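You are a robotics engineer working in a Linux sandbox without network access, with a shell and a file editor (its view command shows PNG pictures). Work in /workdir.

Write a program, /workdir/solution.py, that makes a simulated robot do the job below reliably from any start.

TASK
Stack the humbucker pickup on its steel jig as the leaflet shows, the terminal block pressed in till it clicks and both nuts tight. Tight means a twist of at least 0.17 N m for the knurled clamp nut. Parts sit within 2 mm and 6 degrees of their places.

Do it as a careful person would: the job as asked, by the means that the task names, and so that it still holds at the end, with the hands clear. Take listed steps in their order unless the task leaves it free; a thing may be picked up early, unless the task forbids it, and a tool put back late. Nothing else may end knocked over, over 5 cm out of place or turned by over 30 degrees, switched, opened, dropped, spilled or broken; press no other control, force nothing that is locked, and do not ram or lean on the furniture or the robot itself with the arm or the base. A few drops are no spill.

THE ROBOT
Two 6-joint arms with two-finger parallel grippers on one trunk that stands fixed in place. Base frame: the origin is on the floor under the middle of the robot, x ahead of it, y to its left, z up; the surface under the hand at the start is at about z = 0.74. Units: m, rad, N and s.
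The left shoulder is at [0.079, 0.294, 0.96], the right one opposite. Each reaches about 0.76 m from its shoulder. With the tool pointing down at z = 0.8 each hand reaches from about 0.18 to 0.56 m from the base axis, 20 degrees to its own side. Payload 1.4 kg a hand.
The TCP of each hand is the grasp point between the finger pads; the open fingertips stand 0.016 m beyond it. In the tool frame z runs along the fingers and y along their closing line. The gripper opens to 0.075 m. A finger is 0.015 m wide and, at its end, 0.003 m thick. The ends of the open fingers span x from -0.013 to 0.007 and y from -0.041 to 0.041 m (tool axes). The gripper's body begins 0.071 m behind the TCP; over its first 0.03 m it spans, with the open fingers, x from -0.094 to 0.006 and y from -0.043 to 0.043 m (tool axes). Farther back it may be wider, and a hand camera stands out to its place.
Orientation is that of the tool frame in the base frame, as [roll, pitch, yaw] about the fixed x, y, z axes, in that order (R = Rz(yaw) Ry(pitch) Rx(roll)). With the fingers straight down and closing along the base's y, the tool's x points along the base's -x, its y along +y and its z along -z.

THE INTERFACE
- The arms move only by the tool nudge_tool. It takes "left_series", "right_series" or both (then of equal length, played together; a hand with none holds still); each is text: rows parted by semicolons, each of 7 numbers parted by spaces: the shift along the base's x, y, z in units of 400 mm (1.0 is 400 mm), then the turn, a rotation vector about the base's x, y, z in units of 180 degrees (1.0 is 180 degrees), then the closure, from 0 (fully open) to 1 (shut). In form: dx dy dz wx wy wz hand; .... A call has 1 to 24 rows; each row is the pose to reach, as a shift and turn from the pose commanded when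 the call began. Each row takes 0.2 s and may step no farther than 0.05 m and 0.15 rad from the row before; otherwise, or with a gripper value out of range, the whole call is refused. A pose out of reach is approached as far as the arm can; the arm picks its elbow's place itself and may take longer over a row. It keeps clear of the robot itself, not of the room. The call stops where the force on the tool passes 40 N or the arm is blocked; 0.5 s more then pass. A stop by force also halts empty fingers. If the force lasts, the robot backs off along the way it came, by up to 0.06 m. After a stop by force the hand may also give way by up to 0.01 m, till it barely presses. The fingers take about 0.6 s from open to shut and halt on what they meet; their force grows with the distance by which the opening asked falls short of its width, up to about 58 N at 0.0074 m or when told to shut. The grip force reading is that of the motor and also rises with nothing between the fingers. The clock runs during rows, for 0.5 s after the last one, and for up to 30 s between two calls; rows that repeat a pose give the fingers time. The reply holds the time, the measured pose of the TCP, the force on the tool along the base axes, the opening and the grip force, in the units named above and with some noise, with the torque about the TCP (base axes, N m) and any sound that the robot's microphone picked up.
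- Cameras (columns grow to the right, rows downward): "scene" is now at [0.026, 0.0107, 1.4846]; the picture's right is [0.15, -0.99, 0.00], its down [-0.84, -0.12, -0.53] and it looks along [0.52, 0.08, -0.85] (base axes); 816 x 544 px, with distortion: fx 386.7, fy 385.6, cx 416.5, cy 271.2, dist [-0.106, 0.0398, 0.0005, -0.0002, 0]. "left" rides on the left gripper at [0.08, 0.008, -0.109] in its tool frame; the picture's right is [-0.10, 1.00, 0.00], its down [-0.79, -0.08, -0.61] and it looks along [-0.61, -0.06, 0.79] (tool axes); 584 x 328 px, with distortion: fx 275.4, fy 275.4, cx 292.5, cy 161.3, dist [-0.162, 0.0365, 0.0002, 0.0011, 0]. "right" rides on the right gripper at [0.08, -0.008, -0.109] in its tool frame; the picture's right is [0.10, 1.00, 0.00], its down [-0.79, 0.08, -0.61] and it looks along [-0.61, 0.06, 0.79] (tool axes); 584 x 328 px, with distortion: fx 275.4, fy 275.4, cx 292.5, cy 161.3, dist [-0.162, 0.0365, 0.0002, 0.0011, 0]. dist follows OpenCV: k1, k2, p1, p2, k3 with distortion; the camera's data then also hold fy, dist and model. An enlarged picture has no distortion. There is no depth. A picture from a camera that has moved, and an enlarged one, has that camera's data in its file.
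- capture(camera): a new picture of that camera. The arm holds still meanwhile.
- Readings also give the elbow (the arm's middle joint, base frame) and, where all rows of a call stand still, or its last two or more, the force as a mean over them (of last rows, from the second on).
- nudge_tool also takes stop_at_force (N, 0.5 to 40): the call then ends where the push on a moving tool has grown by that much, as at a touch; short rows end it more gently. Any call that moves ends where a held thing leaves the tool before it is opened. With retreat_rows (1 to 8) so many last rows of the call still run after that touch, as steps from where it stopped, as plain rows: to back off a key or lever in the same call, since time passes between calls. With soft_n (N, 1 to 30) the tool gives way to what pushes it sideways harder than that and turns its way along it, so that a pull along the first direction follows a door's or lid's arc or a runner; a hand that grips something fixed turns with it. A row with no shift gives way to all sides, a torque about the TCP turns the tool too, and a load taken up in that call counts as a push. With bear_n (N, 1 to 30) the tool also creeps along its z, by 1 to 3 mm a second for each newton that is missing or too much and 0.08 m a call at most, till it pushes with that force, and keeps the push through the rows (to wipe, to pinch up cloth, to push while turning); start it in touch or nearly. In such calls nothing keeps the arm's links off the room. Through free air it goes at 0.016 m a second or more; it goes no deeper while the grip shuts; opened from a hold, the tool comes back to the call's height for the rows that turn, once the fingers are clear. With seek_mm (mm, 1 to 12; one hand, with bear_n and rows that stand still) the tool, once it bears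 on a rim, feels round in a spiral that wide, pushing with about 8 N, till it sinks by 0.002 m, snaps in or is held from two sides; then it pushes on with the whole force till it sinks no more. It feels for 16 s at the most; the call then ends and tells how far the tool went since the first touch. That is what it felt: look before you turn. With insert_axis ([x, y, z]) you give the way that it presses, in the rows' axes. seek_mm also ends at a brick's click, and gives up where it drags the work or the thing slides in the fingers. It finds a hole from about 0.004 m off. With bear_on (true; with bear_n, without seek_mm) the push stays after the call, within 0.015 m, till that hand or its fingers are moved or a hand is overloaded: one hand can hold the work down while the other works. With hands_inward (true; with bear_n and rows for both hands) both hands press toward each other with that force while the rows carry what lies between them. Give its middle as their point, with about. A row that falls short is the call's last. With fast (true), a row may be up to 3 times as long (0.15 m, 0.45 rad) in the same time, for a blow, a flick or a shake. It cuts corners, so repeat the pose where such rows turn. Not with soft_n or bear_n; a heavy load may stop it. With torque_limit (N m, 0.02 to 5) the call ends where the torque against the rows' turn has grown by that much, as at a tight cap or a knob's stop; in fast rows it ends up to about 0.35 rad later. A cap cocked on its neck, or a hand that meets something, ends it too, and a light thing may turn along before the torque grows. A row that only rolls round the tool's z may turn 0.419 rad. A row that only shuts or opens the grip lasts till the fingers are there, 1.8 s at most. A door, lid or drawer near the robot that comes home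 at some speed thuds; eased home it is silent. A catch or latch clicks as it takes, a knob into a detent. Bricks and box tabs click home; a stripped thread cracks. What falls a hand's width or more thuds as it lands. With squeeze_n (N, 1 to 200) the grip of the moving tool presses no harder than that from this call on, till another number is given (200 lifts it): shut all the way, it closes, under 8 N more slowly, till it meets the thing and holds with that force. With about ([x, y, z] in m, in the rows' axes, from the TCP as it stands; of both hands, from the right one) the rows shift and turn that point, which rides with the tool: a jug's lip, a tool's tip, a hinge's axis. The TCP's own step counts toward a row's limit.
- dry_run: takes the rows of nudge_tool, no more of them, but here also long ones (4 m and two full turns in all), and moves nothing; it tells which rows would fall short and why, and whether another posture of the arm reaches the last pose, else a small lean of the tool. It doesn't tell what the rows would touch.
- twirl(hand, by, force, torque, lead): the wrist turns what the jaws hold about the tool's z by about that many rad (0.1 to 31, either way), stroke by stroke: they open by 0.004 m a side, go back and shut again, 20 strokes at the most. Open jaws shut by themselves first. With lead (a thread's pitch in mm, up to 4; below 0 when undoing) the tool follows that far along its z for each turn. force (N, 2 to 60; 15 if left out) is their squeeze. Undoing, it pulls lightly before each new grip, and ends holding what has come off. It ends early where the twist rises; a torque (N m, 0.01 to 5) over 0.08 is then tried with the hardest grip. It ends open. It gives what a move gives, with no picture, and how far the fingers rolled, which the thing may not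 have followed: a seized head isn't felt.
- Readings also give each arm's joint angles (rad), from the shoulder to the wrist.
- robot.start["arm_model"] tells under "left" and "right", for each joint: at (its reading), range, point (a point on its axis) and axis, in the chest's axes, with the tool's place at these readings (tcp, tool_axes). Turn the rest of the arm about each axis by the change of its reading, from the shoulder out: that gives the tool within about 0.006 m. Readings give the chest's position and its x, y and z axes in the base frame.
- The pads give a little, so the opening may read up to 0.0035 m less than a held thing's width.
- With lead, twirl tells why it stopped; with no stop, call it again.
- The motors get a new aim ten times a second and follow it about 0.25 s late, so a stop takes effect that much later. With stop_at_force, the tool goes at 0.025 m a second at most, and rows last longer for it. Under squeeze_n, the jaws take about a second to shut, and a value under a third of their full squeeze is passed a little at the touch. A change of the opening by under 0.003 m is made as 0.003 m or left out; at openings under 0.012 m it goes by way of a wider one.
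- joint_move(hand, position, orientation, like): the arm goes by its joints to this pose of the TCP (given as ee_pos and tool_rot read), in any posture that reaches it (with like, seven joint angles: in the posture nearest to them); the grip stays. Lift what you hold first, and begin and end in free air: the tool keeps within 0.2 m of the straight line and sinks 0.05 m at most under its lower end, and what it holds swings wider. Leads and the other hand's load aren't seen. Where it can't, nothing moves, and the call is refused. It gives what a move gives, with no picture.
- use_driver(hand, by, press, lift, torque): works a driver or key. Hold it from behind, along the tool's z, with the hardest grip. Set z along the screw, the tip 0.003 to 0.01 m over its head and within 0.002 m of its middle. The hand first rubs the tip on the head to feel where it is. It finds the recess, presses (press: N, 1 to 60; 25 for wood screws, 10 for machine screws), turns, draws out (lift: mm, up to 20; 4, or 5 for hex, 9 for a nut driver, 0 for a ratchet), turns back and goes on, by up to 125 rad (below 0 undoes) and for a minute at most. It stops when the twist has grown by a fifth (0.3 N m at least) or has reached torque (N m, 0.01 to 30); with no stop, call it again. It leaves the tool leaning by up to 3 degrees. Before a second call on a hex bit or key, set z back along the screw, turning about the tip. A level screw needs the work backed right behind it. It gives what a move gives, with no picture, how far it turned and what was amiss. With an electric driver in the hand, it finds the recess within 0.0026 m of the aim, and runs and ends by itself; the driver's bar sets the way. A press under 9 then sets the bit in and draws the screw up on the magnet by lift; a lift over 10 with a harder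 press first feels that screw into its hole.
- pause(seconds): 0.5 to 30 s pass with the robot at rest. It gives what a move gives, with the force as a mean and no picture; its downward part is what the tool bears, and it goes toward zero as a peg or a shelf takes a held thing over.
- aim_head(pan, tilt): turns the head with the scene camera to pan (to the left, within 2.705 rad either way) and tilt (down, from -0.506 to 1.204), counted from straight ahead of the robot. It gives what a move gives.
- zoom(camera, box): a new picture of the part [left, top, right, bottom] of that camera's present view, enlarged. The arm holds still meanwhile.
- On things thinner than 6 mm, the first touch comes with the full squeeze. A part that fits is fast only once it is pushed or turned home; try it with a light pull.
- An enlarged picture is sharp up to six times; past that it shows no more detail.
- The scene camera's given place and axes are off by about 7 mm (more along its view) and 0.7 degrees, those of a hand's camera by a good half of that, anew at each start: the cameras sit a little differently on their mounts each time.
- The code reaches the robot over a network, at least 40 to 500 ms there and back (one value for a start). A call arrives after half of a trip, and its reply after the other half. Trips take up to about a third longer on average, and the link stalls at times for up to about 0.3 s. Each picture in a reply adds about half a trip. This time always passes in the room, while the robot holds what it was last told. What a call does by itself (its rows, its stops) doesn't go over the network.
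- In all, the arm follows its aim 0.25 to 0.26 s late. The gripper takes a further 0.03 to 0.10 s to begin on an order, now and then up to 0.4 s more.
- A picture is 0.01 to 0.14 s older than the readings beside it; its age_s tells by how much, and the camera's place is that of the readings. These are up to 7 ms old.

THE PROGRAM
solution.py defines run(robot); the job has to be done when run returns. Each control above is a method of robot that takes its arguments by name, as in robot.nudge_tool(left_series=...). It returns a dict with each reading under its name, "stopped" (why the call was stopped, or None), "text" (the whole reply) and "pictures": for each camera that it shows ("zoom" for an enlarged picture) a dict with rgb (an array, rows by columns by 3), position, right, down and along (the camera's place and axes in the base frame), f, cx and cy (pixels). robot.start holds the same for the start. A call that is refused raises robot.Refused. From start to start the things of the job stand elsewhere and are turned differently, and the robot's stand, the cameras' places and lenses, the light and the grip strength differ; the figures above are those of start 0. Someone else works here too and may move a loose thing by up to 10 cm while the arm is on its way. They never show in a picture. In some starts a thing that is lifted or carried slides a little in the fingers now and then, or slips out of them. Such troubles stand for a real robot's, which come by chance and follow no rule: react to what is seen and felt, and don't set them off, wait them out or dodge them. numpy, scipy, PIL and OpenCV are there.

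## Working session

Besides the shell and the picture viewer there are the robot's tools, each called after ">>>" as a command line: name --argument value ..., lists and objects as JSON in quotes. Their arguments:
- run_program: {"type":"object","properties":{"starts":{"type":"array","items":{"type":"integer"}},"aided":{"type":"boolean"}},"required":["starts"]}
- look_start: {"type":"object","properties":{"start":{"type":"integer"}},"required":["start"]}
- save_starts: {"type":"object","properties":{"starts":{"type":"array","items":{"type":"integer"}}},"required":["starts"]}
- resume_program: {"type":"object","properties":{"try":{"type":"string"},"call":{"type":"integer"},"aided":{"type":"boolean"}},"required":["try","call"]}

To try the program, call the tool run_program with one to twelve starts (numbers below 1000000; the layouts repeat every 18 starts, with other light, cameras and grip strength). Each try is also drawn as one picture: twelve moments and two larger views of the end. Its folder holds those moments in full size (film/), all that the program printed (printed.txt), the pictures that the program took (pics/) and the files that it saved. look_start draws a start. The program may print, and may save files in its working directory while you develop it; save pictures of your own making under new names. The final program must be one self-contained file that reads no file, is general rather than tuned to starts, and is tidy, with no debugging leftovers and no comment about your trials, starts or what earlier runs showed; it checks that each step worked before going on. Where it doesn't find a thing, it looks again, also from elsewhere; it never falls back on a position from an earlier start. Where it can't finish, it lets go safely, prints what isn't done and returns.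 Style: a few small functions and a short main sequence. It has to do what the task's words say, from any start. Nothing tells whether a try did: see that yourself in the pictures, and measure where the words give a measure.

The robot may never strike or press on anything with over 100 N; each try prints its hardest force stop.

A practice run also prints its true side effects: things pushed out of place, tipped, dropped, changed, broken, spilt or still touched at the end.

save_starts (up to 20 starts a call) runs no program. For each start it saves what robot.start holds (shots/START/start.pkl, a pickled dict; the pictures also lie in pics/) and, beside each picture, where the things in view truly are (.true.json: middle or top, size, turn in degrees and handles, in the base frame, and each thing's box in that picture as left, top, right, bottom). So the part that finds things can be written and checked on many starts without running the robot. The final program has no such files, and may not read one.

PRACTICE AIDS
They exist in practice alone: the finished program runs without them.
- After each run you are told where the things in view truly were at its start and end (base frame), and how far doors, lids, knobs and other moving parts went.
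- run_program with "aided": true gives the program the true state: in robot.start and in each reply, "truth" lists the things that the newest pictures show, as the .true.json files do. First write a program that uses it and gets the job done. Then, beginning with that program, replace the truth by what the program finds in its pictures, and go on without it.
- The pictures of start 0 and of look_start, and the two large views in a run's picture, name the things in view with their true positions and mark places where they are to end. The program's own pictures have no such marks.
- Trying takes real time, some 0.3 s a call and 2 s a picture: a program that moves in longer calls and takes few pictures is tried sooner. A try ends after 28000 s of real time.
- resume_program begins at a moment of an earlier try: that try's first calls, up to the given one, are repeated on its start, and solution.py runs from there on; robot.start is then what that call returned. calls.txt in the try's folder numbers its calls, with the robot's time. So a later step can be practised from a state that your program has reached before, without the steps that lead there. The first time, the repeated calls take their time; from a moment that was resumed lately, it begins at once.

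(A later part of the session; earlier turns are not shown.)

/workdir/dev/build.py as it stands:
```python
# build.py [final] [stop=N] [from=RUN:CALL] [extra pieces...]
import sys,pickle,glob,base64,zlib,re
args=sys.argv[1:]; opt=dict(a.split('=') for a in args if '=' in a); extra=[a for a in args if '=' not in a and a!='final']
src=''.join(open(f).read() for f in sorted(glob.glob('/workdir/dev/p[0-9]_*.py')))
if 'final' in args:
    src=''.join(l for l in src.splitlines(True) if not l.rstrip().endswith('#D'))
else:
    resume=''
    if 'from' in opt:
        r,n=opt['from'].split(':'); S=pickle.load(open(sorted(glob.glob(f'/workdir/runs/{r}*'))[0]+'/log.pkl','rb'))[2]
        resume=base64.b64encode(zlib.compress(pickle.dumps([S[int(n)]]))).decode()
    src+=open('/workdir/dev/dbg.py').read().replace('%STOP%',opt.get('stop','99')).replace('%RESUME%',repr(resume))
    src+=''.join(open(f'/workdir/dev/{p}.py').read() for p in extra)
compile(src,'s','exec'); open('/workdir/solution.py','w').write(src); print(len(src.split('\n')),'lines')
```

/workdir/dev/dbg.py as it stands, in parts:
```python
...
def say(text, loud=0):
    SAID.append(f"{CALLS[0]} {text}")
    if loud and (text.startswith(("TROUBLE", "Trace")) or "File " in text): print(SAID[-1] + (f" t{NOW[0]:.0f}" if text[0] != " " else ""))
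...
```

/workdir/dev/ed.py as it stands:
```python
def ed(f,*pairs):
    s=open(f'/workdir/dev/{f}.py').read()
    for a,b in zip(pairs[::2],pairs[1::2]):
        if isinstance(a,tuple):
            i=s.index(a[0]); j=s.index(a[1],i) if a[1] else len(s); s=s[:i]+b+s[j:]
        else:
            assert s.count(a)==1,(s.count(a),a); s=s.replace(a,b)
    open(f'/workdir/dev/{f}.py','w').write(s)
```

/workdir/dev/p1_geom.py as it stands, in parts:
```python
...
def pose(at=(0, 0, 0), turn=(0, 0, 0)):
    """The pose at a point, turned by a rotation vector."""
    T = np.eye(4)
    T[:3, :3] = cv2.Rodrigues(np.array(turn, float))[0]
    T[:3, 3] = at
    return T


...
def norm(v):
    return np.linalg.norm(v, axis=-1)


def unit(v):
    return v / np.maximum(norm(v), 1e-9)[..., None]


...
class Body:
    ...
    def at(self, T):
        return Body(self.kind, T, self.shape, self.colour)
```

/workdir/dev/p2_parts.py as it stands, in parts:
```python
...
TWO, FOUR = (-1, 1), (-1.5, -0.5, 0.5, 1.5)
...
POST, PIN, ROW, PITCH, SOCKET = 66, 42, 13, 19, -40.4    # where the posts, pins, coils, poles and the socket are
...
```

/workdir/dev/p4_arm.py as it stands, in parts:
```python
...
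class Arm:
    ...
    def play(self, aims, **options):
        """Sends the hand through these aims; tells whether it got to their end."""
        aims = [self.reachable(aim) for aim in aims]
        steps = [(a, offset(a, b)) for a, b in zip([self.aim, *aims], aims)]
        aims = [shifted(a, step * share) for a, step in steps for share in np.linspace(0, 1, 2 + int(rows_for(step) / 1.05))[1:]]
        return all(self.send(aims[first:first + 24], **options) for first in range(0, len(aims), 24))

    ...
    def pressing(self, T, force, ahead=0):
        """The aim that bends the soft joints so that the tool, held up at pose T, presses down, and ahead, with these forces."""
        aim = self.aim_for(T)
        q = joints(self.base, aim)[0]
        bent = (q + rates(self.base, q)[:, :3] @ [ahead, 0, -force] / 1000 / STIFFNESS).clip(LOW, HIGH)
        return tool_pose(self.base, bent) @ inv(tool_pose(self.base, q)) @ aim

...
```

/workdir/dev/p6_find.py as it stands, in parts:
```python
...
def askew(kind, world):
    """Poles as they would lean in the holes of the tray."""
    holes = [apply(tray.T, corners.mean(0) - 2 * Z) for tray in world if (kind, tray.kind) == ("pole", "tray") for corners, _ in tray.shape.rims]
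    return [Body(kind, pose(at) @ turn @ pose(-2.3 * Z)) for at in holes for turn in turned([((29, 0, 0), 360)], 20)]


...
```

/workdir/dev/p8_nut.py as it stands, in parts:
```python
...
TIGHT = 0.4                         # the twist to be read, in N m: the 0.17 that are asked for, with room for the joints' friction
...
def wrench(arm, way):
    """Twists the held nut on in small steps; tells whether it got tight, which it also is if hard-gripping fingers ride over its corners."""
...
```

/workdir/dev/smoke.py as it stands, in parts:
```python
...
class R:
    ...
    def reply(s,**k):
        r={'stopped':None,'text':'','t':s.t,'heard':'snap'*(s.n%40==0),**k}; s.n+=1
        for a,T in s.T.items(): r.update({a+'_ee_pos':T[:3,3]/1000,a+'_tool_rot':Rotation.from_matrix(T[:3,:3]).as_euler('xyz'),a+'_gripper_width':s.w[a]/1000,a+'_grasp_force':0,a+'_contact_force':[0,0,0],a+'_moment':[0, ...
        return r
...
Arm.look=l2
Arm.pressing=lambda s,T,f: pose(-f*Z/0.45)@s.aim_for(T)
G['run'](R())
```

View /tmp/b.png

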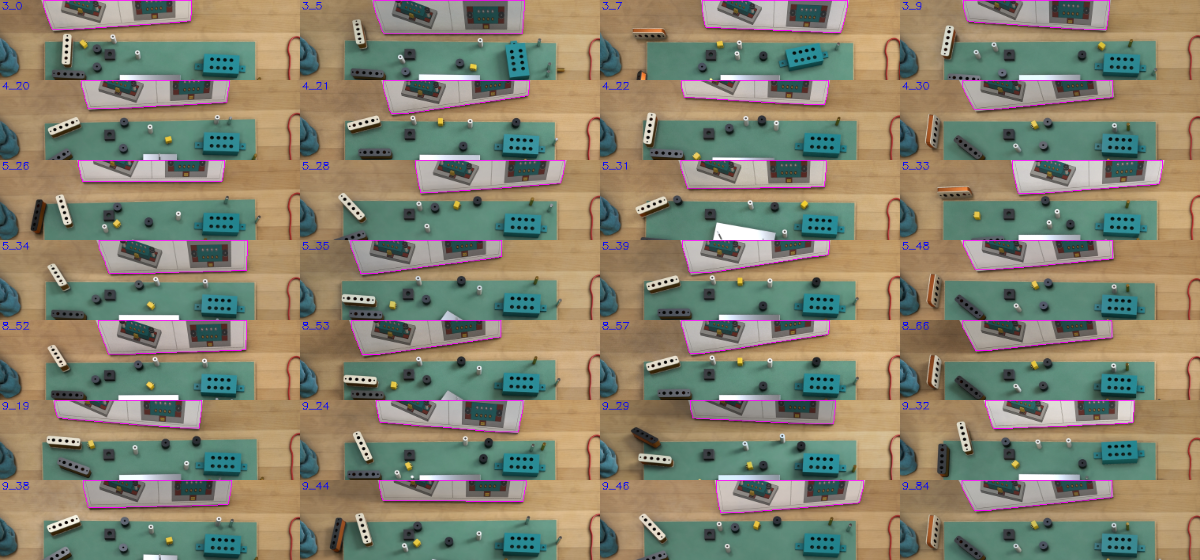

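```bash
cd /workdir/dev; python - <<'E'
from ed import ed
ed('p7_hand','''    bodies += [body for body in askew(part.kind, others) if norm(body.middle - part.middle) < 15]
''','''    bodies += [body for body in askew(part.kind, others) if norm(body.middle - part.middle) < 15]
    bodies += [part.at(part.T @ pose(way * PITCH * X)) for way in TWO if part.kind == "coil"]
''')
E
cd ../runs; grep -v "  close\|  hold\|lower to\|lean\|press \|hover\|stack " 029_start29/said.txt | awk '$1>=125 && $1<=330' | cut -c1-170; grep "twist\|stroke" 029_start29/said.txt | tail -22 | cut -c1-170
```

```text
128 survey co0.91 coc0.63 cob0.54 nu0.90 nu0.86 sl0.67 sl0.56 pob0.70 pob0.70 pob0.65 pos0.53 pos0.49 pos0.47 pob0.45 pos0.28
136  examine coil 0.63 [549.0 424.1 763.0] up [1.0 -0.1 0.0]: 0.91 [547.7 424.3 763.9] up [-1.0 0.1 -0.0]
136 3 coil cream at [547.7 424.3 763.9] left cost 23 tilt -10 skew 0 rest [305.1 256.6 748.0]
139  pick 0.83 0.82 tint 0.82  part [0.0 0.0 0.0][0.0 0.0 0.1] err [-10.1 4.3 4.8][0.2 -5.8 1.1] miss [-0.8 -1.2 23.9][-1.9 -0.7 -1.5]
141  pick 0.00 0.92 tint 0.83  part [-0.1 -0.1 -0.0][-0.0 0.0 -0.4] err [-12.8 2.9 5.6][0.2 -5.8 1.1] miss [-2.2 -0.1 -0.0][-0.8 0.4 0.4]
144   ! ['left hand out of reach, approached as far as the arm can: row 11 (row 11: joint 4 at its end (1 is at the shoulder); short by 0.009 m and 0.035 rad)', 'stops so
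145 TROUBLE 3: the arm doesn't reach there
145 checkpoint 3
148  rest err [-9.8 4.1 4.9][0.2 -5.7 1.2] miss [1.6 3.3 -0.4][-0.2 -0.4 0.4]
159 survey co0.91 coc0.65 cob0.54 nu0.90 nu0.85 sl0.71 sl0.56 pob0.71 pob0.68 pob0.65 pos0.51 pos0.49 pos0.46 pob0.46 pos0.27
167  examine coil 0.65 [549.8 426.5 763.0] up [1.0 -0.0 0.0]: 0.92 [548.3 426.8 764.2] up [-1.0 0.0 -0.0]
167 3 coil cream at [548.3 426.8 764.2] left cost 24 tilt -10 skew 0 rest [305.1 256.6 748.0]
170  pick 0.81 0.81 tint 0.82  part [0.0 0.1 0.0][0.0 -0.0 0.2] err [-9.5 3.2 5.3][0.1 -6.0 0.9] miss [-0.2 -0.1 23.0][-2.9 -1.6 -1.7]
172  pick 0.00 0.88 tint 0.85  part [-0.0 -0.1 -0.0][0.0 0.0 -0.3] err [-11.1 2.2 5.8][0.1 -6.0 0.9] miss [-1.6 0.2 1.5][-1.4 -0.9 -0.6]
179  rest err [-11.9 -6.7 -8.4][-2.2 -4.7 1.1] miss [-1.4 0.5 4.9][-0.3 1.0 -0.1]
191 survey co0.91 coc0.68 cob0.53 nu0.89 nu0.85 sl0.71 sl0.55 pob0.71 pob0.67 pob0.65 pos0.57 pos0.49 pos0.46 pob0.44 pos0.27
199  examine coil 0.68 [302.3 257.6 748.0] up [-0.0 0.0 1.0]: 0.93 [303.1 257.5 748.0] up [-0.0 0.0 1.0]
199 3 coil cream at [303.1 257.5 748.0] left cost 4 tilt 0 skew 0 rest False
202  pick 0.89 0.97 tint 0.95  part [-0.0 -0.0 0.0][-0.0 0.0 -0.0] err [-1.7 -0.5 -0.9][0.2 -6.9 1.3] miss [0.6 -0.0 18.9][2.0 1.2 0.3]
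204  pick 0.00 0.97 tint 0.93  part [-0.0 -0.0 0.0][0.0 -0.0 0.0] err [-1.9 -0.1 -0.9][0.2 -6.9 1.3] miss [0.2 -0.1 -0.5][0.9 1.0 0.2]
215  stir 3 miss [-1.5 0.3 -7.6][0.1 0.6 0.1]
221  placed 0.93 tint 0.93 off [-0.1 -0.1 0.7][0.5 -0.6 -0.1]
221 checkpoint 4
221 4 coil black at [645.0 456.4 757.9] left cost 24 tilt 40 skew -20 rest [341.5 150.5 740.0]
224  pick 0.79 0.72 tint 0.79  part [0.3 0.4 -0.2][0.4 0.4 0.0] err [-7.9 2.2 12.1][1.3 -5.5 1.9] miss [-1.3 -8.8 25.7][-1.1 -4.7 -0.4]
226  pick 0.00 0.93 tint 0.82  part [0.8 0.3 -0.4][-0.7 -0.5 0.1] err [-9.4 3.1 10.2][1.3 -5.5 1.9] miss [-2.9 -1.4 -3.0][0.5 -1.4 0.2]
228  pick 0.00 0.80 tint 0.83  part [0.8 0.9 -1.1][-0.2 1.4 0.2] err [-9.5 3.0 9.9][1.3 -5.5 1.9] miss [-0.8 -0.2 2.0][0.2 -2.5 0.3]
231   ! ["left hand out of reach, approached as far as the arm can: row 5 (row 5: the arm can't take that pose from this posture; short by 0.007 m and 0.0 rad)", 'stops s
232 TROUBLE 4: the arm doesn't reach there
232 checkpoint 4
233   ! stopped in row 24 (left hand): the arm was blocked; the commanded pose is now the measured one 
233 TROUBLE 4: stopped in row 24 (left hand): the arm was blocked; the commanded pose is now the measured one
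233 checkpoint 4
237  rest err [-4.9 0.6 1.1][0.0 -4.5 0.8] miss [-3.3 -4.3 0.3][-0.7 0.6 -0.7]
249 survey co0.91 cob0.57 nu0.90 nu0.86 sl0.68 sl0.57 pob0.70 pob0.66 pob0.65 pos0.55 pos0.48 pob0.45 pos0.43 pos0.29
257  examine coil 0.57 [334.2 145.1 748.0] up [0.0 0.0 1.0]: 0.98 [334.5 145.5 748.7] up [0.0 -0.0 1.0]
257 4 coil black at [334.5 145.5 748.7] left cost 3 tilt -0 skew 0 rest False
260  pick 0.88 0.99 tint 0.96  part [-0.0 0.0 0.0][0.0 0.0 -0.0] err [-7.4 -9.3 0.4][-3.3 -5.2 1.1] miss [0.5 0.1 18.6][-1.0 -0.0 -0.2]
262  pick 0.00 1.00 tint 0.96  part [-0.0 -0.0 -0.0][0.0 -0.0 0.0] err [-7.0 -9.4 0.5][-3.3 -5.2 1.1] miss [-0.2 0.4 -0.5][-0.3 0.1 0.0]
274  stir 3 miss [-0.2 1.4 -5.6][0.5 0.3 0.3]
279  placed 0.94 tint 0.92 off [-0.0 -0.1 0.3][0.4 -0.1 0.1]
279 checkpoint 5
279 5 pole brass at [407.8 -174.2 751.5] left cost 7 tilt 35 skew 0 rest False
283  pick 0.88 0.81 tint 0.91 0.81 part [-0.3 0.4 -0.0][-0.0 0.0 0.0] err [-13.7 -12.0 8.6][-4.9 -3.7 0.7] miss [-5.4 3.3 17.3][-1.0 -1.9 0.1]
285  touched -2.7
287  pick 0.00 0.94 tint 0.95 0.92 part [-0.0 0.0 0.0][-0.0 -0.0 0.0] err [-11.6 -15.3 7.2][-4.9 -3.7 0.7] miss [3.6 -2.1 0.8][-0.0 -0.9 0.5]
289  pick 0.00 0.91 tint 0.96 0.91 part [-0.0 0.0 0.0][-0.0 0.0 0.0] err [-11.5 -15.1 6.8][-4.9 -3.7 0.7] miss [-0.3 -2.1 1.0][-0.5 -0.7 -0.1]
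304  stir 3 miss [-1.8 2.2 -6.7][0.6 0.5 0.2]
310  placed 0.80 tint 0.98 off [0.1 -0.1 -0.5][-0.4 -0.6 0.0]
310 checkpoint 6
310 6 pole brass at [495.7 -116.1 762.5] right cost 7 tilt 35 skew 0 rest False
315  pick 0.82 0.94 tint 0.97 0.93 part [-0.0 -0.0 0.0][0.0 0.0 0.0] err [-4.3 0.8 -2.1][-1.2 0.8 -1.8] miss [-2.8 1.3 21.0][-0.8 0.3 -0.9]
317  pick 0.00 0.94 tint 0.97 0.97 part [-0.0 -0.0 0.0][0.0 0.0 0.0] err [-4.2 0.5 -2.4][-1.2 0.8 -1.8] miss [0.3 0.2 0.4][-0.1 -0.2 -0.0]
326  stir 3 miss [-1.5 -2.0 -9.6][-0.8 0.5 0.0]
943  stroke 14 of 25 h 0.32 True w 23.4 23.4 at 0 pad [0.2 0.1 8.4] M [0.17, 0.12, 0.05] F [1.5, -0.9, -0.4]
956  twist 11/23.4 20/23.4 20/23.8 7/23.8 -7/23.4 -13/22.4 21/22.0 37/22.4 35/22.4 31/22.7 29/22.7 26/22.7 4/0.0
965  stroke 15 of 25 h 0.29 True w 22.7 22.0 at 1 pad [0.2 1.2 9.6] M [-0.2, -0.07, -0.1] F [-5.4, 1.7, 2.4]
972  twist 3/22.0 23/22.0 30/22.4 32/22.7 26/22.7 22/22.7 3/0.0
981  stroke 16 of 25 h 0.29 True w 23.4 22.0 at 2 pad [-0.4 -1.1 10.7] M [-0.22, -0.11, -0.08] F [-2.1, 2.0, 2.7]
995  twist 12/22.0 27/22.4 30/22.4 33/22.7 30/23.1 27/23.4 23/23.4 15/23.8 -3/23.1 -2/22.0 21/22.0 30/22.0 27/22.4 -3/0.0
1004  stroke 17 of 25 h 0.37 True w 23.8 23.8 at 0 pad [0.5 0.8 10.9] M [-0.1, 0.02, -0.01] F [-0.9, 0.1, 1.9]
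1012  twist -3/23.8 13/23.8 6/23.4 -8/22.4 29/22.0 39/22.4 40/22.7 37/23.1
1052  stroke 0 of 25 h 5.12 False w 24.1 24.1 at 24 pad [0.6 -2.3 8.9] M [0.03, 0.01, 0.08] F [0.1, 0.1, 0.4]
1061  stroke 1 of 25 h 4.18 False w 23.8 22.7 at 24 pad [0.3 -2.9 11.9] M [-0.02, -0.07, 0.04] F [-3.3, 0.2, 2.0]
1068  stroke 2 of 25 h 3.80 False w 23.8 23.4 at 24 pad [0.6 -1.9 8.2] M [0.05, -0.04, 0.07] F [-3.7, 1.0, -1.0]
1075  stroke 3 of 25 h 3.41 False w 24.1 23.8 at 24 pad [0.7 -3.1 8.1] M [-0.01, 0.03, 0.04] F [5.1, -1.6, 1.6]
1082  stroke 4 of 25 h 3.13 False w 24.1 24.1 at 24 pad [0.6 -3.5 13.1] M [0.0, -0.07, 0.03] F [3.5, -1.7, 0.8]
1089  stroke 5 of 25 h 3.27 False w 24.1 22.7 at 24 pad [1.1 -2.4 9.7] M [0.02, 0.0, 0.02] F [1.3, -1.8, 2.0]
1096  stroke 6 of 25 h 3.10 False w 23.4 23.1 at 24 pad [0.7 -1.4 9.4] M [-0.03, -0.11, 0.05] F [-5.9, 1.9, 0.9]
1103  stroke 7 of 25 h 2.58 False w 23.8 23.8 at 24 pad [0.9 -2.5 9.6] M [0.01, -0.02, 0.05] F [1.3, -0.2, 0.0]
1110  stroke 8 of 25 h 2.50 False w 24.1 24.1 at 24 pad [0.5 -2.7 10.1] M [0.02, 0.02, 0.03] F [-1.8, 0.3, 0.5]
1117  stroke 9 of 25 h 2.14 False w 24.1 24.1 at 24 pad [0.8 -1.9 10.9] M [-0.06, -0.02, 0.03] F [4.8, -2.9, 2.6]
1124  stroke 10 of 25 h 1.74 False w 23.4 22.7 at 24 pad [0.7 -1.3 7.9] M [-0.01, -0.05, 0.05] F [-3.2, 0.1, -0.2]
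1131  stroke 11 of 25 h 0.96 True w 23.1 22.0 at 24 pad [0.5 -2.7 8.8] M [0.13, 0.03, 0.07] F [-1.7, -0.3, -0.1]
1138  stroke 12 of 25 h 1.00 True w 23.1 22.7 at 16 pad [1.5 -0.3 8.7] M [0.01, 0.1, 0.08] F [4.0, -2.1, -0.4]
1144  twist 10/22.7 18/22.7 26/22.7 33/22.7 36/22.7 45/22.7
```

```bash
cd /workdir/dev; export OMP_NUM_THREADS=1 OPENBLAS_NUM_THREADS=1; python - <<'E'
from ed import ed
ed('p4_arm','''            if "robot's body" in self.reply["text"]:
                self.play([pose(12 * X) @ self.aim])
''','''            aside = X if "robot's body" in self.reply["text"] else unit(self.base - self.aim[:3, 3])
            self.play([pose(12 * aside) @ self.aim])
''','Where the arm is in its own way it starts anew, if need be farther from the trunk.','Where the arm falls short, it steps toward the middle of its reach and starts anew.')
ed('p8_nut',('def wrench(arm, way):','    say(" twist'),'''def wrench(arm, way):
    """Twists the held nut on in small steps; tells whether it got tight, which it also is if the hard-gripping fingers slide on it."""
    twists = []
    openings = []   #D
    for T in way:
        went = arm.play([arm.pressing(T, 2)] * 4, torque_limit=1)
        twists.append(arm.reply[arm.side + "_moment"][2])
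        openings.append(arm.opening)   #D
        twist = max(np.convolve(twists, [0.5, 0.5]))
        if (tight := twist > (0.8 * TIGHT if twists[-1] < twist else TIGHT)) or not went:
            break
''')
E
sed -i 's/Arm.pressing=lambda s,T,f:/Arm.pressing=lambda s,T,f,a=0:/' smoke.py
python build.py; timeout 500 python smoke.py 3 | tail -5; timeout 500 python smoke.py 12 1 0.03 | tail -8
```

```text
1876 lines
1841 TROUBLE 17: the nut doesn't get tight t4426
2060 TROUBLE 17: the nut doesn't get tight t4965
2285 TROUBLE 17: the nut doesn't get tight t5514
2510 TROUBLE 17: the nut doesn't get tight t6062
Not done, as the nut doesn't get tight: nut, nut.
1087 TROUBLE 17: the nut doesn't get tight t2562
1310 TROUBLE 17: the nut doesn't get tight t3103
1348 TROUBLE 17: the nut is not to be seen between the fingers t3193
1435 TROUBLE 17: the nut is not to be seen between the fingers t3406
1577 TROUBLE 17: the nut is not to be seen between the fingers t3749
1694 TROUBLE 17: the nut is not to be seen between the fingers t4034
1915 TROUBLE 17: the nut doesn't get tight t4571
Not done, as the nut doesn't get tight: nut, nut.
```

```bash
cd /workdir; (nohup sh -c 'while true; do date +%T; free -m | sed -n 2p; ps -eo rss,pcpu,args --sort=-rss | head -4 | cut -c1-90; sleep 120; done' > /tmp/mon.txt 2>&1 &) ; sleep 1; cat /tmp/mon.txt
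```

```text
03:45:24
Mem:            3984         353        3395          13         468        3631
  RSS %CPU COMMAND
14524  0.2 /process_api --firecracker-init --addr 0.0.0.0:2024 --max-ws-buffer-size 32768 
 4240  0.0 sh -c while true; do date +%T; free -m | sed -n 2p; ps -eo rss,pcpu,args --sort
```

>>> run_program --starts '[114,120,122,121,123,112,108,113,115,117]'

```text
start 114: the program ran to its end; ended at 2317 s after 1007 calls; force stops 0; side effects: none; picture: runs/030_start114/film.png
truly, at the start (base frame, m): potting jig middle [0.475, 0.05, 0.776], turned -90.0 degrees; pickup base plate middle [0.426, 0.27, 0.768], turned -90.0 degrees; pickup coil middle [0.617, 0.306, 0.759], turned 23.0 degrees; pole piece middle [0.371, -0.155, 0.745], turned -88.0 degrees; pole piece middle [0.4, 0.062, 0.762], turned 94.0 degrees; pole piece middle [0.408, -0.031, 0.762], turned -174.0 degrees; pole piece middle [0.613, -0.227, 0.762], turned -118.0 degrees; pickup coil middle [0.527, 0.303, 0.759], turned -90.0 degrees; pole piece middle [0.513, 0.159, 0.762], turned 175.0 degrees; pole piece middle [0.387, -0.129, 0.751], turned -170.0 degrees; pole piece middle [0.609, -0.194, 0.762], turned -90.0 degrees; pole piece middle [0.381, 0.1, 0.745], turned -91.0 degrees; pickup cover middle [0.555, -0.16, 0.761], turned -93.0 degrees; clamp sleeve middle [0.529, 0.204, 0.761], turned 124.0 degrees; clamp sleeve middle [0.634, 0.003, 0.761], turned 27.0 degrees; knurled clamp nut middle [0.578, -0.05, 0.757], turned 56.0 degrees
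truly, at the end (base frame, m): potting jig middle [0.475, 0.05, 0.776], turned -91.0 degrees; pickup base plate middle [0.465, 0.051, 0.773], turned -90.0 degrees; pickup coil middle [0.462, 0.051, 0.776], turned -91.0 degrees; pole piece middle [0.462, 0.022, 0.779], turned 165.0 degrees; pole piece middle [0.462, 0.079, 0.779], turned -47.0 degrees; pole piece middle [0.462, 0.06, 0.779], turned -143.0 degrees; pole piece middle [0.462, 0.041, 0.779], turned -89.0 degrees; pickup coil middle [0.488, 0.051, 0.776], turned -90.0 degrees; pole piece middle [0.488, 0.079, 0.779], turned 170.0 degrees; pole piece middle [0.488, 0.06, 0.779], turned 180.0 degrees; pole piece middle [0.488, 0.041, 0.779], turned -60.0 degrees; pole piece middle [0.488, 0.022, 0.779], turned 154.0 degrees; pickup cover middle [0.475, 0.049, 0.778], turned -90.0 degrees; clamp sleeve middle [0.475, 0.116, 0.781], turned 53.0 degrees; clamp sleeve middle [0.474, -0.015, 0.781], turned -15.0 degrees; knurled clamp nut middle [0.476, 0.116, 0.797], turned 15.0 degrees
154 TROUBLE 4: stopped in row 4 (left hand): the held thing left the tool; the commanded pose is now the measured one t362
526 TROUBLE 14: it is not where it was t1223
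Done: the pickup is stacked, the terminal block has clicked and both nuts are tight.

start 120: the program ran to its end; ended at 1471 s after 586 calls; force stops 0; side effects: none; picture: runs/030_start120/film.png
truly, at the start (base frame, m): potting jig middle [0.402, 0.234, 0.774], turned -45.0 degrees; pickup base plate middle [0.425, 0.47, 0.768], turned -90.0 degrees; pickup coil middle [0.607, 0.597, 0.752], turned 173.0 degrees; pole piece middle [0.615, 0.016, 0.762], turned -128.0 degrees; pole piece middle [0.388, -0.029, 0.751], turned 24.0 degrees; pole piece middle [0.502, 0.074, 0.762], turned 57.0 degrees; pole piece middle [0.49, 0.008, 0.762], turned 40.0 degrees; pickup coil middle [0.546, 0.483, 0.759], turned -130.0 degrees; pole piece middle [0.409, -0.076, 0.751], turned -122.0 degrees; pole piece middle [0.483, -0.069, 0.762], turned -71.0 degrees; pole piece middle [0.508, -0.079, 0.751], turned 165.0 degrees; pole piece middle [0.388, 0.009, 0.751], turned 92.0 degrees; pickup cover middle [0.555, 0.04, 0.761], turned -93.0 degrees; clamp sleeve middle [0.548, 0.343, 0.761], turned 124.0 degrees; clamp sleeve middle [0.612, 0.056, 0.761], turned -158.0 degrees; knurled clamp nut middle [0.63, 0.253, 0.757], turned 146.0 degrees
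truly, at the end (base frame, m): potting jig middle [0.399, 0.234, 0.774], turned -44.0 degrees; pickup base plate middle [0.392, 0.227, 0.771], turned -44.0 degrees; pickup coil middle [0.389, 0.224, 0.774], turned 136.0 degrees; pole piece middle [0.408, 0.205, 0.779], turned 176.0 degrees; pole piece middle [0.367, 0.244, 0.776], turned 71.0 degrees; pole piece middle [0.381, 0.231, 0.777], turned -95.0 degrees; pole piece middle [0.395, 0.218, 0.778], turned 6.0 degrees; pickup coil middle [0.407, 0.243, 0.775], turned 137.0 degrees; pole piece middle [0.399, 0.25, 0.778], turned -112.0 degrees; pole piece middle [0.413, 0.237, 0.779], turned -122.0 degrees; pole piece middle [0.427, 0.223, 0.78], turned 141.0 degrees; pole piece middle [0.385, 0.263, 0.777], turned -11.0 degrees; pickup cover middle [0.398, 0.234, 0.776], turned -44.0 degrees; clamp sleeve middle [0.351, 0.279, 0.776], turned -169.0 degrees; clamp sleeve middle [0.446, 0.188, 0.783], turned -160.0 degrees; knurled clamp nut middle [0.63, 0.253, 0.757], turned 146.0 degrees
.py", line 1575, in tighten
    arm.travel(pose(25 * Z) @ stroke(arm, ground, nut.T)[0])
                              ~~~~~~~~~~~~~~~~~~~~~~~~~~^^^
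IndexError: list index out of range
 t1346
537 TROUBLE 17: list index out of range t1374
537 Traceback (most recent call last):
  File "solution.py", line 1813, in insist
    work()
    ~~~~^^
  File "solution.py", line 1785, in advance
    self.screw_down()
    ~~~~~~~~~~~~~~~^^
  File "solution.py", line 1771, in screw_down
    tighten(arm, nut, goal, others)
    ~~~~~~~^^^^^^^^^^^^^^^^^^^^^^^^
  File "solution.py", line 1575, in tighten
    arm.travel(pose(25 * Z) @ stroke(arm, ground, nut.T)[0])
                              ~~~~~~~~~~~~~~~~~~~~~~~~~~^^^
IndexError: list index out of range
 t1374
552 TROUBLE 17: list index out of range t1402
552 Traceback (most recent call last):
  File "solution.py", line 1813, in insist
    work()
    ~~~~^^
  File "solution.py", line 1785, in advance
    self.screw_down()
    ~~~~~~~~~~~~~~~^^
  File "solution.py", line 1771, in screw_down
    tighten(arm, nut, goal, others)
    ~~~~~~~^^^^^^^^^^^^^^^^^^^^^^^^
  File "solution.py", line 1575, in tighten
    arm.travel(pose(25 * Z) @ stroke(arm, ground, nut.T)[0])
                              ~~~~~~~~~~~~~~~~~~~~~~~~~~^^^
IndexError: list index out of range
 t1402
567 TROUBLE 17: list index out of range t1429
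567 Traceback (most recent call last):
  File "solution.py", line 1813, in insist
    work()
    ~~~~^^
  File "solution.py", line 1785, in advance
    self.screw_down()
    ~~~~~~~~~~~~~~~^^
  File "solution.py", line 1771, in screw_down
    tighten(arm, nut, goal, others)
    ~~~~~~~^^^^^^^^^^^^^^^^^^^^^^^^
  File "solution.py", line 1575, in tighten
    arm.travel(pose(25 * Z) @ stroke(arm, ground, nut.T)[0])
                              ~~~~~~~~~~~~~~~~~~~~~~~~~~^^^
IndexError: list index out of range
 t1429
582 TROUBLE 17: list index out of range t1457
582 Traceback (most recent call last):
  File "solution.py", line 1813, in insist
    work()
    ~~~~^^
  File "solution.py", line 1785, in advance
    self.screw_down()
    ~~~~~~~~~~~~~~~^^
  File "solution.py", line 1771, in screw_down
    tighten(arm, nut, goal, others)
    ~~~~~~~^^^^^^^^^^^^^^^^^^^^^^^^
  File "solution.py", line 1575, in tighten
    arm.travel(pose(25 * Z) @ stroke(arm, ground, nut.T)[0])
                              ~~~~~~~~~~~~~~~~~~~~~~~~~~^^^
IndexError: list index out of range
 t1457
Not done, as list index out of range: nut, nut.

start 122: the program ran to its end; ended at 2086 s after 815 calls; force stops 0; side effects: none; picture: runs/030_start122/film.png
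truly, at the start (base frame, m): potting jig middle [0.475, 0.15, 0.776], turned -90.0 degrees; pickup base plate middle [0.425, 0.37, 0.768], turned -90.0 degrees; pickup coil middle [0.642, 0.397, 0.759], turned 12.0 degrees; pole piece middle [0.388, 0.01, 0.751], turned 117.0 degrees; pole piece middle [0.517, -0.185, 0.745], turned -1.0 degrees; pole piece middle [0.383, -0.079, 0.745], turned 76.0 degrees; pole piece middle [0.421, -0.157, 0.762], turned -79.0 degrees; pickup coil middle [0.57, 0.46, 0.759], turned 178.0 degrees; pole piece middle [0.387, 0.18, 0.751], turned -14.0 degrees; pole piece middle [0.397, 0.109, 0.762], turned 172.0 degrees; pole piece middle [0.487, -0.169, 0.762], turned -129.0 degrees; pole piece middle [0.51, 0.04, 0.762], turned -151.0 degrees; pickup cover middle [0.599, -0.056, 0.761], turned 93.0 degrees; clamp sleeve middle [0.624, 0.182, 0.761], turned -144.0 degrees; clamp sleeve middle [0.629, 0.093, 0.761], turned -98.0 degrees; knurled clamp nut middle [0.631, 0.278, 0.757], turned -126.0 degrees
truly, at the end (base frame, m): potting jig middle [0.475, 0.15, 0.776], turned -90.0 degrees; pickup base plate middle [0.465, 0.151, 0.773], turned -90.0 degrees; pole piece middle [0.461, 0.179, 0.779], turned -4.0 degrees; pole piece middle [0.461, 0.141, 0.779], turned 54.0 degrees; pole piece middle [0.462, 0.122, 0.779], turned 7.0 degrees; pole piece middle [0.461, 0.16, 0.779], turned -82.0 degrees; pickup coil middle [0.487, 0.151, 0.776], turned 90.0 degrees; pole piece middle [0.487, 0.122, 0.779], turned -45.0 degrees; pole piece middle [0.487, 0.179, 0.779], turned 7.0 degrees; pole piece middle [0.487, 0.141, 0.779], turned -134.0 degrees; pole piece middle [0.487, 0.16, 0.779], turned -108.0 degrees; pickup cover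 middle [0.475, 0.149, 0.778], turned 90.0 degrees; clamp sleeve middle [0.475, 0.218, 0.781], turned -53.0 degrees; clamp sleeve middle [0.475, 0.085, 0.781], turned -34.0 degrees; knurled clamp nut middle [0.475, 0.084, 0.797], turned 162.0 degrees; knurled clamp nut middle [0.475, 0.216, 0.797], turned -33.0 degrees
438 TROUBLE 13: it is not where it was t1103
Done: the pickup is stacked, the terminal block has clicked and both nuts are tight.

start 121: the program ran to its end; ended at 1993 s after 830 calls; force stops 0; side effects: none; picture: runs/030_start121/film.png
truly, at the start (base frame, m): potting jig middle [0.498, 0.168, 0.776], turned 80.0 degrees; pickup base plate middle [0.426, 0.37, 0.768], turned -90.0 degrees; pickup coil middle [0.614, 0.441, 0.759], turned -66.0 degrees; pole piece middle [0.41, 0.061, 0.762], turned 163.0 degrees; pole piece middle [0.389, 0.086, 0.751], turned -42.0 degrees; pole piece middle [0.482, 0.035, 0.762], turned 96.0 degrees; pole piece middle [0.409, 0.16, 0.762], turned 84.0 degrees; pickup coil middle [0.495, 0.424, 0.759], turned -96.0 degrees; pole piece middle [0.389, 0.115, 0.751], turned 177.0 degrees; pole piece middle [0.407, 0.199, 0.762], turned -30.0 degrees; pole piece middle [0.381, 0.004, 0.745], turned 90.0 degrees; pole piece middle [0.471, -0.184, 0.745], turned -180.0 degrees; pickup cover middle [0.555, -0.06, 0.761], turned -93.0 degrees; clamp sleeve middle [0.622, 0.147, 0.761], turned 47.0 degrees; clamp sleeve middle [0.53, 0.044, 0.761], turned 102.0 degrees; knurled clamp nut middle [0.637, 0.367, 0.757], turned -86.0 degrees
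truly, at the end (base frame, m): potting jig middle [0.497, 0.169, 0.776], turned 80.0 degrees; pickup base plate middle [0.488, 0.171, 0.773], turned -100.0 degrees; pickup coil middle [0.484, 0.172, 0.776], turned -100.0 degrees; pole piece middle [0.485, 0.181, 0.78], turned -164.0 degrees; pole piece middle [0.482, 0.162, 0.78], turned -36.0 degrees; pole piece middle [0.48, 0.143, 0.78], turned -113.0 degrees; pole piece middle [0.488, 0.199, 0.78], turned 93.0 degrees; pickup coil middle [0.51, 0.167, 0.776], turned 80.0 degrees; pole piece middle [0.512, 0.176, 0.78], turned -36.0 degrees; pole piece middle [0.515, 0.195, 0.78], turned 170.0 degrees; pole piece middle [0.505, 0.139, 0.78], turned -36.0 degrees; pole piece middle [0.508, 0.157, 0.78], turned 16.0 degrees; pickup cover middle [0.497, 0.167, 0.778], turned -100.0 degrees; clamp sleeve middle [0.486, 0.104, 0.781], turned -29.0 degrees; clamp sleeve middle [0.509, 0.234, 0.781], turned -163.0 degrees; knurled clamp nut middle [0.509, 0.234, 0.797], turned 158.0 degrees
Done: the pickup is stacked, the terminal block has clicked and both nuts are tight.

start 123: the program ran to its end; ended at 2052 s after 820 calls; force stops 0; side effects: none; picture: runs/030_start123/film.png
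truly, at the start (base frame, m): potting jig middle [0.475, 0.1, 0.776], turned -90.0 degrees; pickup base plate middle [0.426, 0.32, 0.768], turned -90.0 degrees; pickup coil middle [0.668, 0.382, 0.752], turned 92.0 degrees; pole piece middle [0.401, 0.045, 0.762], turned 41.0 degrees; pole piece middle [0.621, -0.127, 0.762], turned -92.0 degrees; pole piece middle [0.382, -0.106, 0.745], turned 91.0 degrees; pole piece middle [0.504, -0.155, 0.762], turned 17.0 degrees; pickup coil middle [0.504, 0.278, 0.759], turned -85.0 degrees; pole piece middle [0.371, -0.129, 0.745], turned 91.0 degrees; pole piece middle [0.501, -0.063, 0.762], turned -112.0 degrees; pole piece middle [0.489, -0.183, 0.762], turned 9.0 degrees; pole piece middle [0.498, -0.227, 0.751], turned 142.0 degrees; pickup cover middle [0.555, -0.11, 0.761], turned -93.0 degrees; clamp sleeve middle [0.592, 0.077, 0.761], turned 1.0 degrees; clamp sleeve middle [0.558, 0.1, 0.761], turned 155.0 degrees; knurled clamp nut middle [0.634, 0.112, 0.757], turned 10.0 degrees
truly, at the end (base frame, m): potting jig middle [0.475, 0.1, 0.776], turned -90.0 degrees; pickup base plate middle [0.465, 0.1, 0.773], turned -90.0 degrees; pickup coil middle [0.461, 0.1, 0.776], turned -90.0 degrees; pole piece middle [0.461, 0.128, 0.779], turned 51.0 degrees; pole piece middle [0.461, 0.09, 0.779], turned -65.0 degrees; pole piece middle [0.461, 0.071, 0.779], turned -170.0 degrees; pole piece middle [0.461, 0.109, 0.779], turned 48.0 degrees; pickup coil middle [0.487, 0.101, 0.776], turned -89.0 degrees; pole piece middle [0.488, 0.072, 0.779], turned 113.0 degrees; pole piece middle [0.487, 0.129, 0.779], turned -109.0 degrees; pole piece middle [0.487, 0.091, 0.779], turned 7.0 degrees; pole piece middle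 [0.487, 0.11, 0.779], turned 114.0 degrees; pickup cover middle [0.474, 0.099, 0.778], turned -90.0 degrees; clamp sleeve middle [0.475, 0.035, 0.781], turned -59.0 degrees; clamp sleeve middle [0.475, 0.168, 0.781], turned 85.0 degrees; knurled clamp nut middle [0.474, 0.034, 0.797], turned -52.0 degrees
41 TROUBLE 1: stopped in row 6 (left hand): the held thing left the tool; the commanded pose is now the measured one t116
132 TROUBLE 3: stopped in row 5 (left hand): the held thing left the tool; the commanded pose is now the measured one t331
153 TROUBLE 3: stopped in row 12 (left hand): the held thing left the tool; the commanded pose is now the measured one t383
Done: the pickup is stacked, the terminal block has clicked and both nuts are tight.

start 112: the program ran to its end; ended at 2100 s after 912 calls; force stops 0; side effects: none; picture: runs/030_start112/film.png
truly, at the start (base frame, m): potting jig middle [0.515, 0.068, 0.776], turned 90.0 degrees; pickup base plate middle [0.476, 0.27, 0.768], turned -90.0 degrees; pickup coil middle [0.652, 0.339, 0.759], turned 171.0 degrees; pole piece middle [0.538, 0.178, 0.762], turned 90.0 degrees; pole piece middle [0.447, 0.059, 0.762], turned 12.0 degrees; pole piece middle [0.679, -0.207, 0.762], turned 35.0 degrees; pole piece middle [0.44, -0.237, 0.751], turned 86.0 degrees; pickup coil middle [0.575, 0.29, 0.759], turned -93.0 degrees; pole piece middle [0.436, -0.086, 0.751], turned 137.0 degrees; pole piece middle [0.433, -0.217, 0.745], turned -86.0 degrees; pole piece middle [0.54, -0.166, 0.762], turned 38.0 degrees; pole piece middle [0.519, -0.267, 0.762], turned 95.0 degrees; pickup cover middle [0.605, -0.16, 0.761], turned -93.0 degrees; clamp sleeve middle [0.68, 0.06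, 0.761], turned -171.0 degrees; clamp sleeve middle [0.666, -0.028, 0.761], turned 9.0 degrees; knurled clamp nut middle [0.684, 0.014, 0.757], turned 176.0 degrees
truly, at the end (base frame, m): potting jig middle [0.515, 0.068, 0.776], turned 90.0 degrees; pickup base plate middle [0.505, 0.068, 0.773], turned -90.0 degrees; pickup coil middle [0.502, 0.068, 0.776], turned 90.0 degrees; pole piece middle [0.502, 0.058, 0.779], turned 56.0 degrees; pole piece middle [0.502, 0.039, 0.779], turned 22.0 degrees; pole piece middle [0.503, 0.077, 0.779], turned 64.0 degrees; pole piece middle [0.503, 0.096, 0.779], turned 115.0 degrees; pickup coil middle [0.528, 0.068, 0.776], turned 89.0 degrees; pole piece middle [0.528, 0.096, 0.779], turned 130.0 degrees; pole piece middle [0.528, 0.039, 0.779], turned 154.0 degrees; pole piece middle [0.528, 0.058, 0.779], turned 79.0 degrees; pole piece middle [0.528, 0.077, 0.779], turned 87.0 degrees; pickup cover middle [0.516, 0.067, 0.778], turned -90.0 degrees; clamp sleeve middle [0.515, 0.003, 0.781], turned 124.0 degrees; clamp sleeve middle [0.515, 0.136, 0.781], turned 71.0 degrees; knurled clamp nut middle [0.515, 0.002, 0.797], turned 115.0 degrees
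414 TROUBLE 12: it is not where it was t908
Done: the pickup is stacked, the terminal block has clicked and both nuts are tight.

start 108: the program ran to its end; ended at 1761 s after 761 calls; force stops 0; side effects: none; picture: runs/030_start108/film.png
truly, at the start (base frame, m): potting jig middle [0.475, 0.05, 0.776], turned -90.0 degrees; pickup base plate middle [0.426, 0.27, 0.768], turned -90.0 degrees; pickup coil middle [0.604, 0.295, 0.759], turned -3.0 degrees; pole piece middle [0.495, 0.189, 0.762], turned 76.0 degrees; pole piece middle [0.405, 0.042, 0.762], turned -178.0 degrees; pole piece middle [0.497, -0.184, 0.762], turned -171.0 degrees; pickup coil middle [0.525, 0.29, 0.759], turned -93.0 degrees; pole piece middle [0.405, -0.011, 0.762], turned 153.0 degrees; pole piece middle [0.407, -0.068, 0.762], turned -48.0 degrees; pole piece middle [0.383, -0.16, 0.745], turned 91.0 degrees; pole piece middle [0.501, -0.075, 0.762], turned 122.0 degrees; pickup cover middle [0.555, -0.16, 0.761], turned -93.0 degrees; clamp sleeve middle [0.64, 0.158, 0.761], turned -34.0 degrees; clamp sleeve middle [0.59, 0.086, 0.761], turned -22.0 degrees; knurled clamp nut middle [0.552, 0.207, 0.757], turned 102.0 degrees; knurled clamp nut middle [0.61, 0.207, 0.757], turned 45.0 degrees
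truly, at the end (base frame, m): potting jig middle [0.475, 0.05, 0.776], turned -90.0 degrees; pickup base plate middle [0.465, 0.05, 0.773], turned -90.0 degrees; pickup coil middle [0.461, 0.05, 0.776], turned -90.0 degrees; pole piece middle [0.461, 0.059, 0.779], turned 77.0 degrees; pole piece middle [0.461, 0.078, 0.779], turned 36.0 degrees; pole piece middle [0.46, 0.04, 0.779], turned 180.0 degrees; pole piece middle [0.46, 0.021, 0.779], turned -15.0 degrees; pickup coil middle [0.487, 0.049, 0.776], turned 90.0 degrees; pole piece middle [0.487, 0.078, 0.779], turned 23.0 degrees; pole piece middle [0.487, 0.059, 0.779], turned -42.0 degrees; pole piece middle [0.486, 0.02, 0.779], turned -118.0 degrees; pole piece middle [0.487, 0.04, 0.779], turned 129.0 degrees; pickup cover middle [0.474, 0.049, 0.778], turned -90.0 degrees; clamp sleeve middle [0.474, -0.015, 0.781], turned -80.0 degrees; clamp sleeve middle [0.475, 0.117, 0.781], turned 77.0 degrees; knurled clamp nut middle [0.475, 0.116, 0.797], turned 20.0 degrees
Done: the pickup is stacked, the terminal block has clicked and both nuts are tight.

start 113: the program ran to its end; ended at 2201 s after 836 calls; force stops 0; side effects: none; picture: runs/030_start113/film.png
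truly, at the start (base frame, m): potting jig middle [0.475, 0.15, 0.776], turned -90.0 degrees; pickup base plate middle [0.425, 0.37, 0.768], turned -90.0 degrees; pickup coil middle [0.657, 0.418, 0.757], turned -166.0 degrees; pole piece middle [0.492, -0.148, 0.762], turned 107.0 degrees; pole piece middle [0.45, 0.032, 0.762], turned -93.0 degrees; pole piece middle [0.558, -0.182, 0.745], turned 180.0 degrees; pole piece middle [0.39, 0.078, 0.751], turned -126.0 degrees; pickup coil middle [0.525, 0.39, 0.759], turned -93.0 degrees; pole piece middle [0.632, -0.113, 0.762], turned 43.0 degrees; pole piece middle [0.39, -0.051, 0.751], turned -18.0 degrees; pole piece middle [0.557, -0.143, 0.762], turned 110.0 degrees; pole piece middle [0.533, -0.14, 0.762], turned -175.0 degrees; pickup cover middle [0.569, -0.049, 0.761], turned -172.0 degrees; clamp sleeve middle [0.63, 0.06, 0.761], turned -21.0 degrees; clamp sleeve middle [0.574, 0.292, 0.761], turned -63.0 degrees; knurled clamp nut middle [0.565, 0.12, 0.757], turned 174.0 degrees
truly, at the end (base frame, m): potting jig middle [0.475, 0.15, 0.776], turned -90.0 degrees; pickup base plate middle [0.466, 0.151, 0.773], turned -90.0 degrees; pole piece middle [0.462, 0.142, 0.779], turned 85.0 degrees; pole piece middle [0.462, 0.123, 0.779], turned -103.0 degrees; pole piece middle [0.462, 0.18, 0.779], turned 56.0 degrees; pickup coil middle [0.488, 0.151, 0.776], turned 89.0 degrees; pole piece middle [0.488, 0.141, 0.779], turned 74.0 degrees; pole piece middle [0.487, 0.122, 0.779], turned -13.0 degrees; pole piece middle [0.488, 0.16, 0.779], turned 167.0 degrees; pole piece middle [0.489, 0.179, 0.779], turned 167.0 degrees; pickup cover middle [0.474, 0.151, 0.778], turned 90.0 degrees; clamp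 sleeve middle [0.474, 0.084, 0.781], turned -83.0 degrees; clamp sleeve middle [0.475, 0.217, 0.781], turned 14.0 degrees; knurled clamp nut middle [0.475, 0.216, 0.797], turned 152.0 degrees; knurled clamp nut middle [0.475, 0.084, 0.797], turned 136.0 degrees; terminal block middle [0.434, 0.151, 0.779], turned 90.0 degrees
30 TROUBLE 1: the hand's camera doesn't show what it should t81
527 TROUBLE 15: it doesn't go in t1379
Done: the pickup is stacked, the terminal block has clicked and both nuts are tight.

start 115: the program ran to its end; ended at 2612 s after 1000 calls; force stops 0; side effects: none; picture: runs/030_start115/film.png
truly, at the start (base frame, m): potting jig middle [0.475, 0.05, 0.776], turned -90.0 degrees; pickup base plate middle [0.425, 0.27, 0.768], turned -90.0 degrees; pickup coil middle [0.668, 0.358, 0.752], turned -90.0 degrees; pole piece middle [0.383, -0.149, 0.745], turned 93.0 degrees; pole piece middle [0.503, 0.166, 0.762], turned 86.0 degrees; pole piece middle [0.372, 0.025, 0.745], turned 90.0 degrees; pole piece middle [0.492, -0.137, 0.762], turned 134.0 degrees; pickup coil middle [0.491, 0.384, 0.754], turned 174.0 degrees; pole piece middle [0.381, 0.154, 0.745], turned 90.0 degrees; pole piece middle [0.62, -0.214, 0.762], turned -136.0 degrees; pole piece middle [0.493, -0.278, 0.751], turned 165.0 degrees; pole piece middle [0.404, 0.051, 0.762], turned -106.0 degrees; pickup cover middle [0.585, -0.113, 0.761], turned -77.0 degrees; clamp sleeve middle [0.624, 0.082, 0.761], turned -138.0 degrees; clamp sleeve middle [0.589, 0.089, 0.761], turned 148.0 degrees; knurled clamp nut middle [0.59, 0.01, 0.757], turned -90.0 degrees
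truly, at the end (base frame, m): potting jig middle [0.474, 0.05, 0.776], turned -90.0 degrees; pickup base plate middle [0.464, 0.051, 0.773], turned -90.0 degrees; pickup coil middle [0.461, 0.051, 0.776], turned 89.0 degrees; pole piece middle [0.46, 0.041, 0.779], turned -156.0 degrees; pole piece middle [0.46, 0.079, 0.779], turned 76.0 degrees; pole piece middle [0.46, 0.022, 0.779], turned -160.0 degrees; pole piece middle [0.46, 0.06, 0.779], turned 154.0 degrees; pickup coil middle [0.486, 0.051, 0.776], turned 90.0 degrees; pole piece middle [0.486, 0.022, 0.779], turned 3.0 degrees; pole piece middle [0.486, 0.041, 0.779], turned -118.0 degrees; pole piece middle [0.486, 0.06, 0.779], turned 141.0 degrees; pole piece middle [0.486, 0.079, 0.779], turned 116.0 degrees; pickup cover middle [0.474, 0.049, 0.778], turned 90.0 degrees; clamp sleeve middle [0.474, -0.015, 0.781], turned -169.0 degrees; clamp sleeve middle [0.474, 0.118, 0.781], turned -114.0 degrees; knurled clamp nut middle [0.474, -0.016, 0.797], turned -136.0 degrees
220 TROUBLE 2: it doesn't go in t491
Done: the pickup is stacked, the terminal block has clicked and both nuts are tight.

start 117: the program ran to its end; ended at 2538 s after 1063 calls; force stops 0; side effects: none; picture: runs/030_start117/film.png
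truly, at the start (base frame, m): potting jig middle [0.475, 0.05, 0.776], turned -90.0 degrees; pickup base plate middle [0.426, 0.27, 0.768], turned -90.0 degrees; pickup coil middle [0.633, 0.349, 0.759], turned -10.0 degrees; pole piece middle [0.625, -0.188, 0.762], turned -143.0 degrees; pole piece middle [0.401, 0.028, 0.762], turned 12.0 degrees; pole piece middle [0.435, -0.282, 0.745], turned -178.0 degrees; pole piece middle [0.383, -0.136, 0.745], turned 89.0 degrees; pickup coil middle [0.513, 0.3, 0.759], turned -95.0 degrees; pole piece middle [0.491, 0.164, 0.762], turned -73.0 degrees; pole piece middle [0.498, -0.201, 0.762], turned 97.0 degrees; pole piece middle [0.533, -0.257, 0.762], turned 103.0 degrees; pole piece middle [0.409, -0.061, 0.762], turned -120.0 degrees; pickup cover middle [0.555, -0.16, 0.761], turned -93.0 degrees; clamp sleeve middle [0.593, 0.263, 0.761], turned -9.0 degrees; clamp sleeve middle [0.616, 0.211, 0.761], turned 122.0 degrees; knurled clamp nut middle [0.533, 0.189, 0.757], turned 29.0 degrees
truly, at the end (base frame, m): potting jig middle [0.475, 0.05, 0.776], turned -90.0 degrees; pickup base plate middle [0.465, 0.05, 0.773], turned -90.0 degrees; pickup coil middle [0.461, 0.05, 0.776], turned -90.0 degrees; pole piece middle [0.461, 0.06, 0.779], turned -113.0 degrees; pole piece middle [0.461, 0.078, 0.779], turned 11.0 degrees; pole piece middle [0.462, 0.022, 0.78], turned -167.0 degrees; pickup coil middle [0.487, 0.05, 0.776], turned 90.0 degrees; pole piece middle [0.487, 0.078, 0.779], turned -74.0 degrees; pole piece middle [0.486, 0.041, 0.779], turned 157.0 degrees; pole piece middle [0.486, 0.021, 0.779], turned 103.0 degrees; pole piece middle [0.487, 0.06, 0.779], turned -113.0 degrees; pickup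 cover middle [0.474, 0.049, 0.778], turned -90.0 degrees; clamp sleeve middle [0.474, -0.015, 0.781], turned 58.0 degrees; knurled clamp nut middle [0.579, 0.109, 0.763], turned -178.0 degrees; knurled clamp nut middle [0.475, 0.116, 0.797], turned -149.0 degrees; terminal block middle [0.433, 0.05, 0.779], turned 90.0 degrees
69 TROUBLE 2: it is not where it was t210
106 TROUBLE 2: it is not where it was t321
563 TROUBLE 16: it is not to be seen in its place t1483
796 TROUBLE 17: it is not to be seen t2051
829 TROUBLE 17: it is not to be seen t2109
862 TROUBLE 17: it is not to be seen t2168
895 TROUBLE 17: it is not to be seen t2227
928 TROUBLE 17: it is not to be seen t2286
961 TROUBLE 17: it is not to be seen t2344
994 TROUBLE 17: it is not to be seen t2404
1027 TROUBLE 17: it is not to be seen t2463
1060 TROUBLE 17: it is not to be seen t2522
Not done, as it is not to be seen: nut.
```

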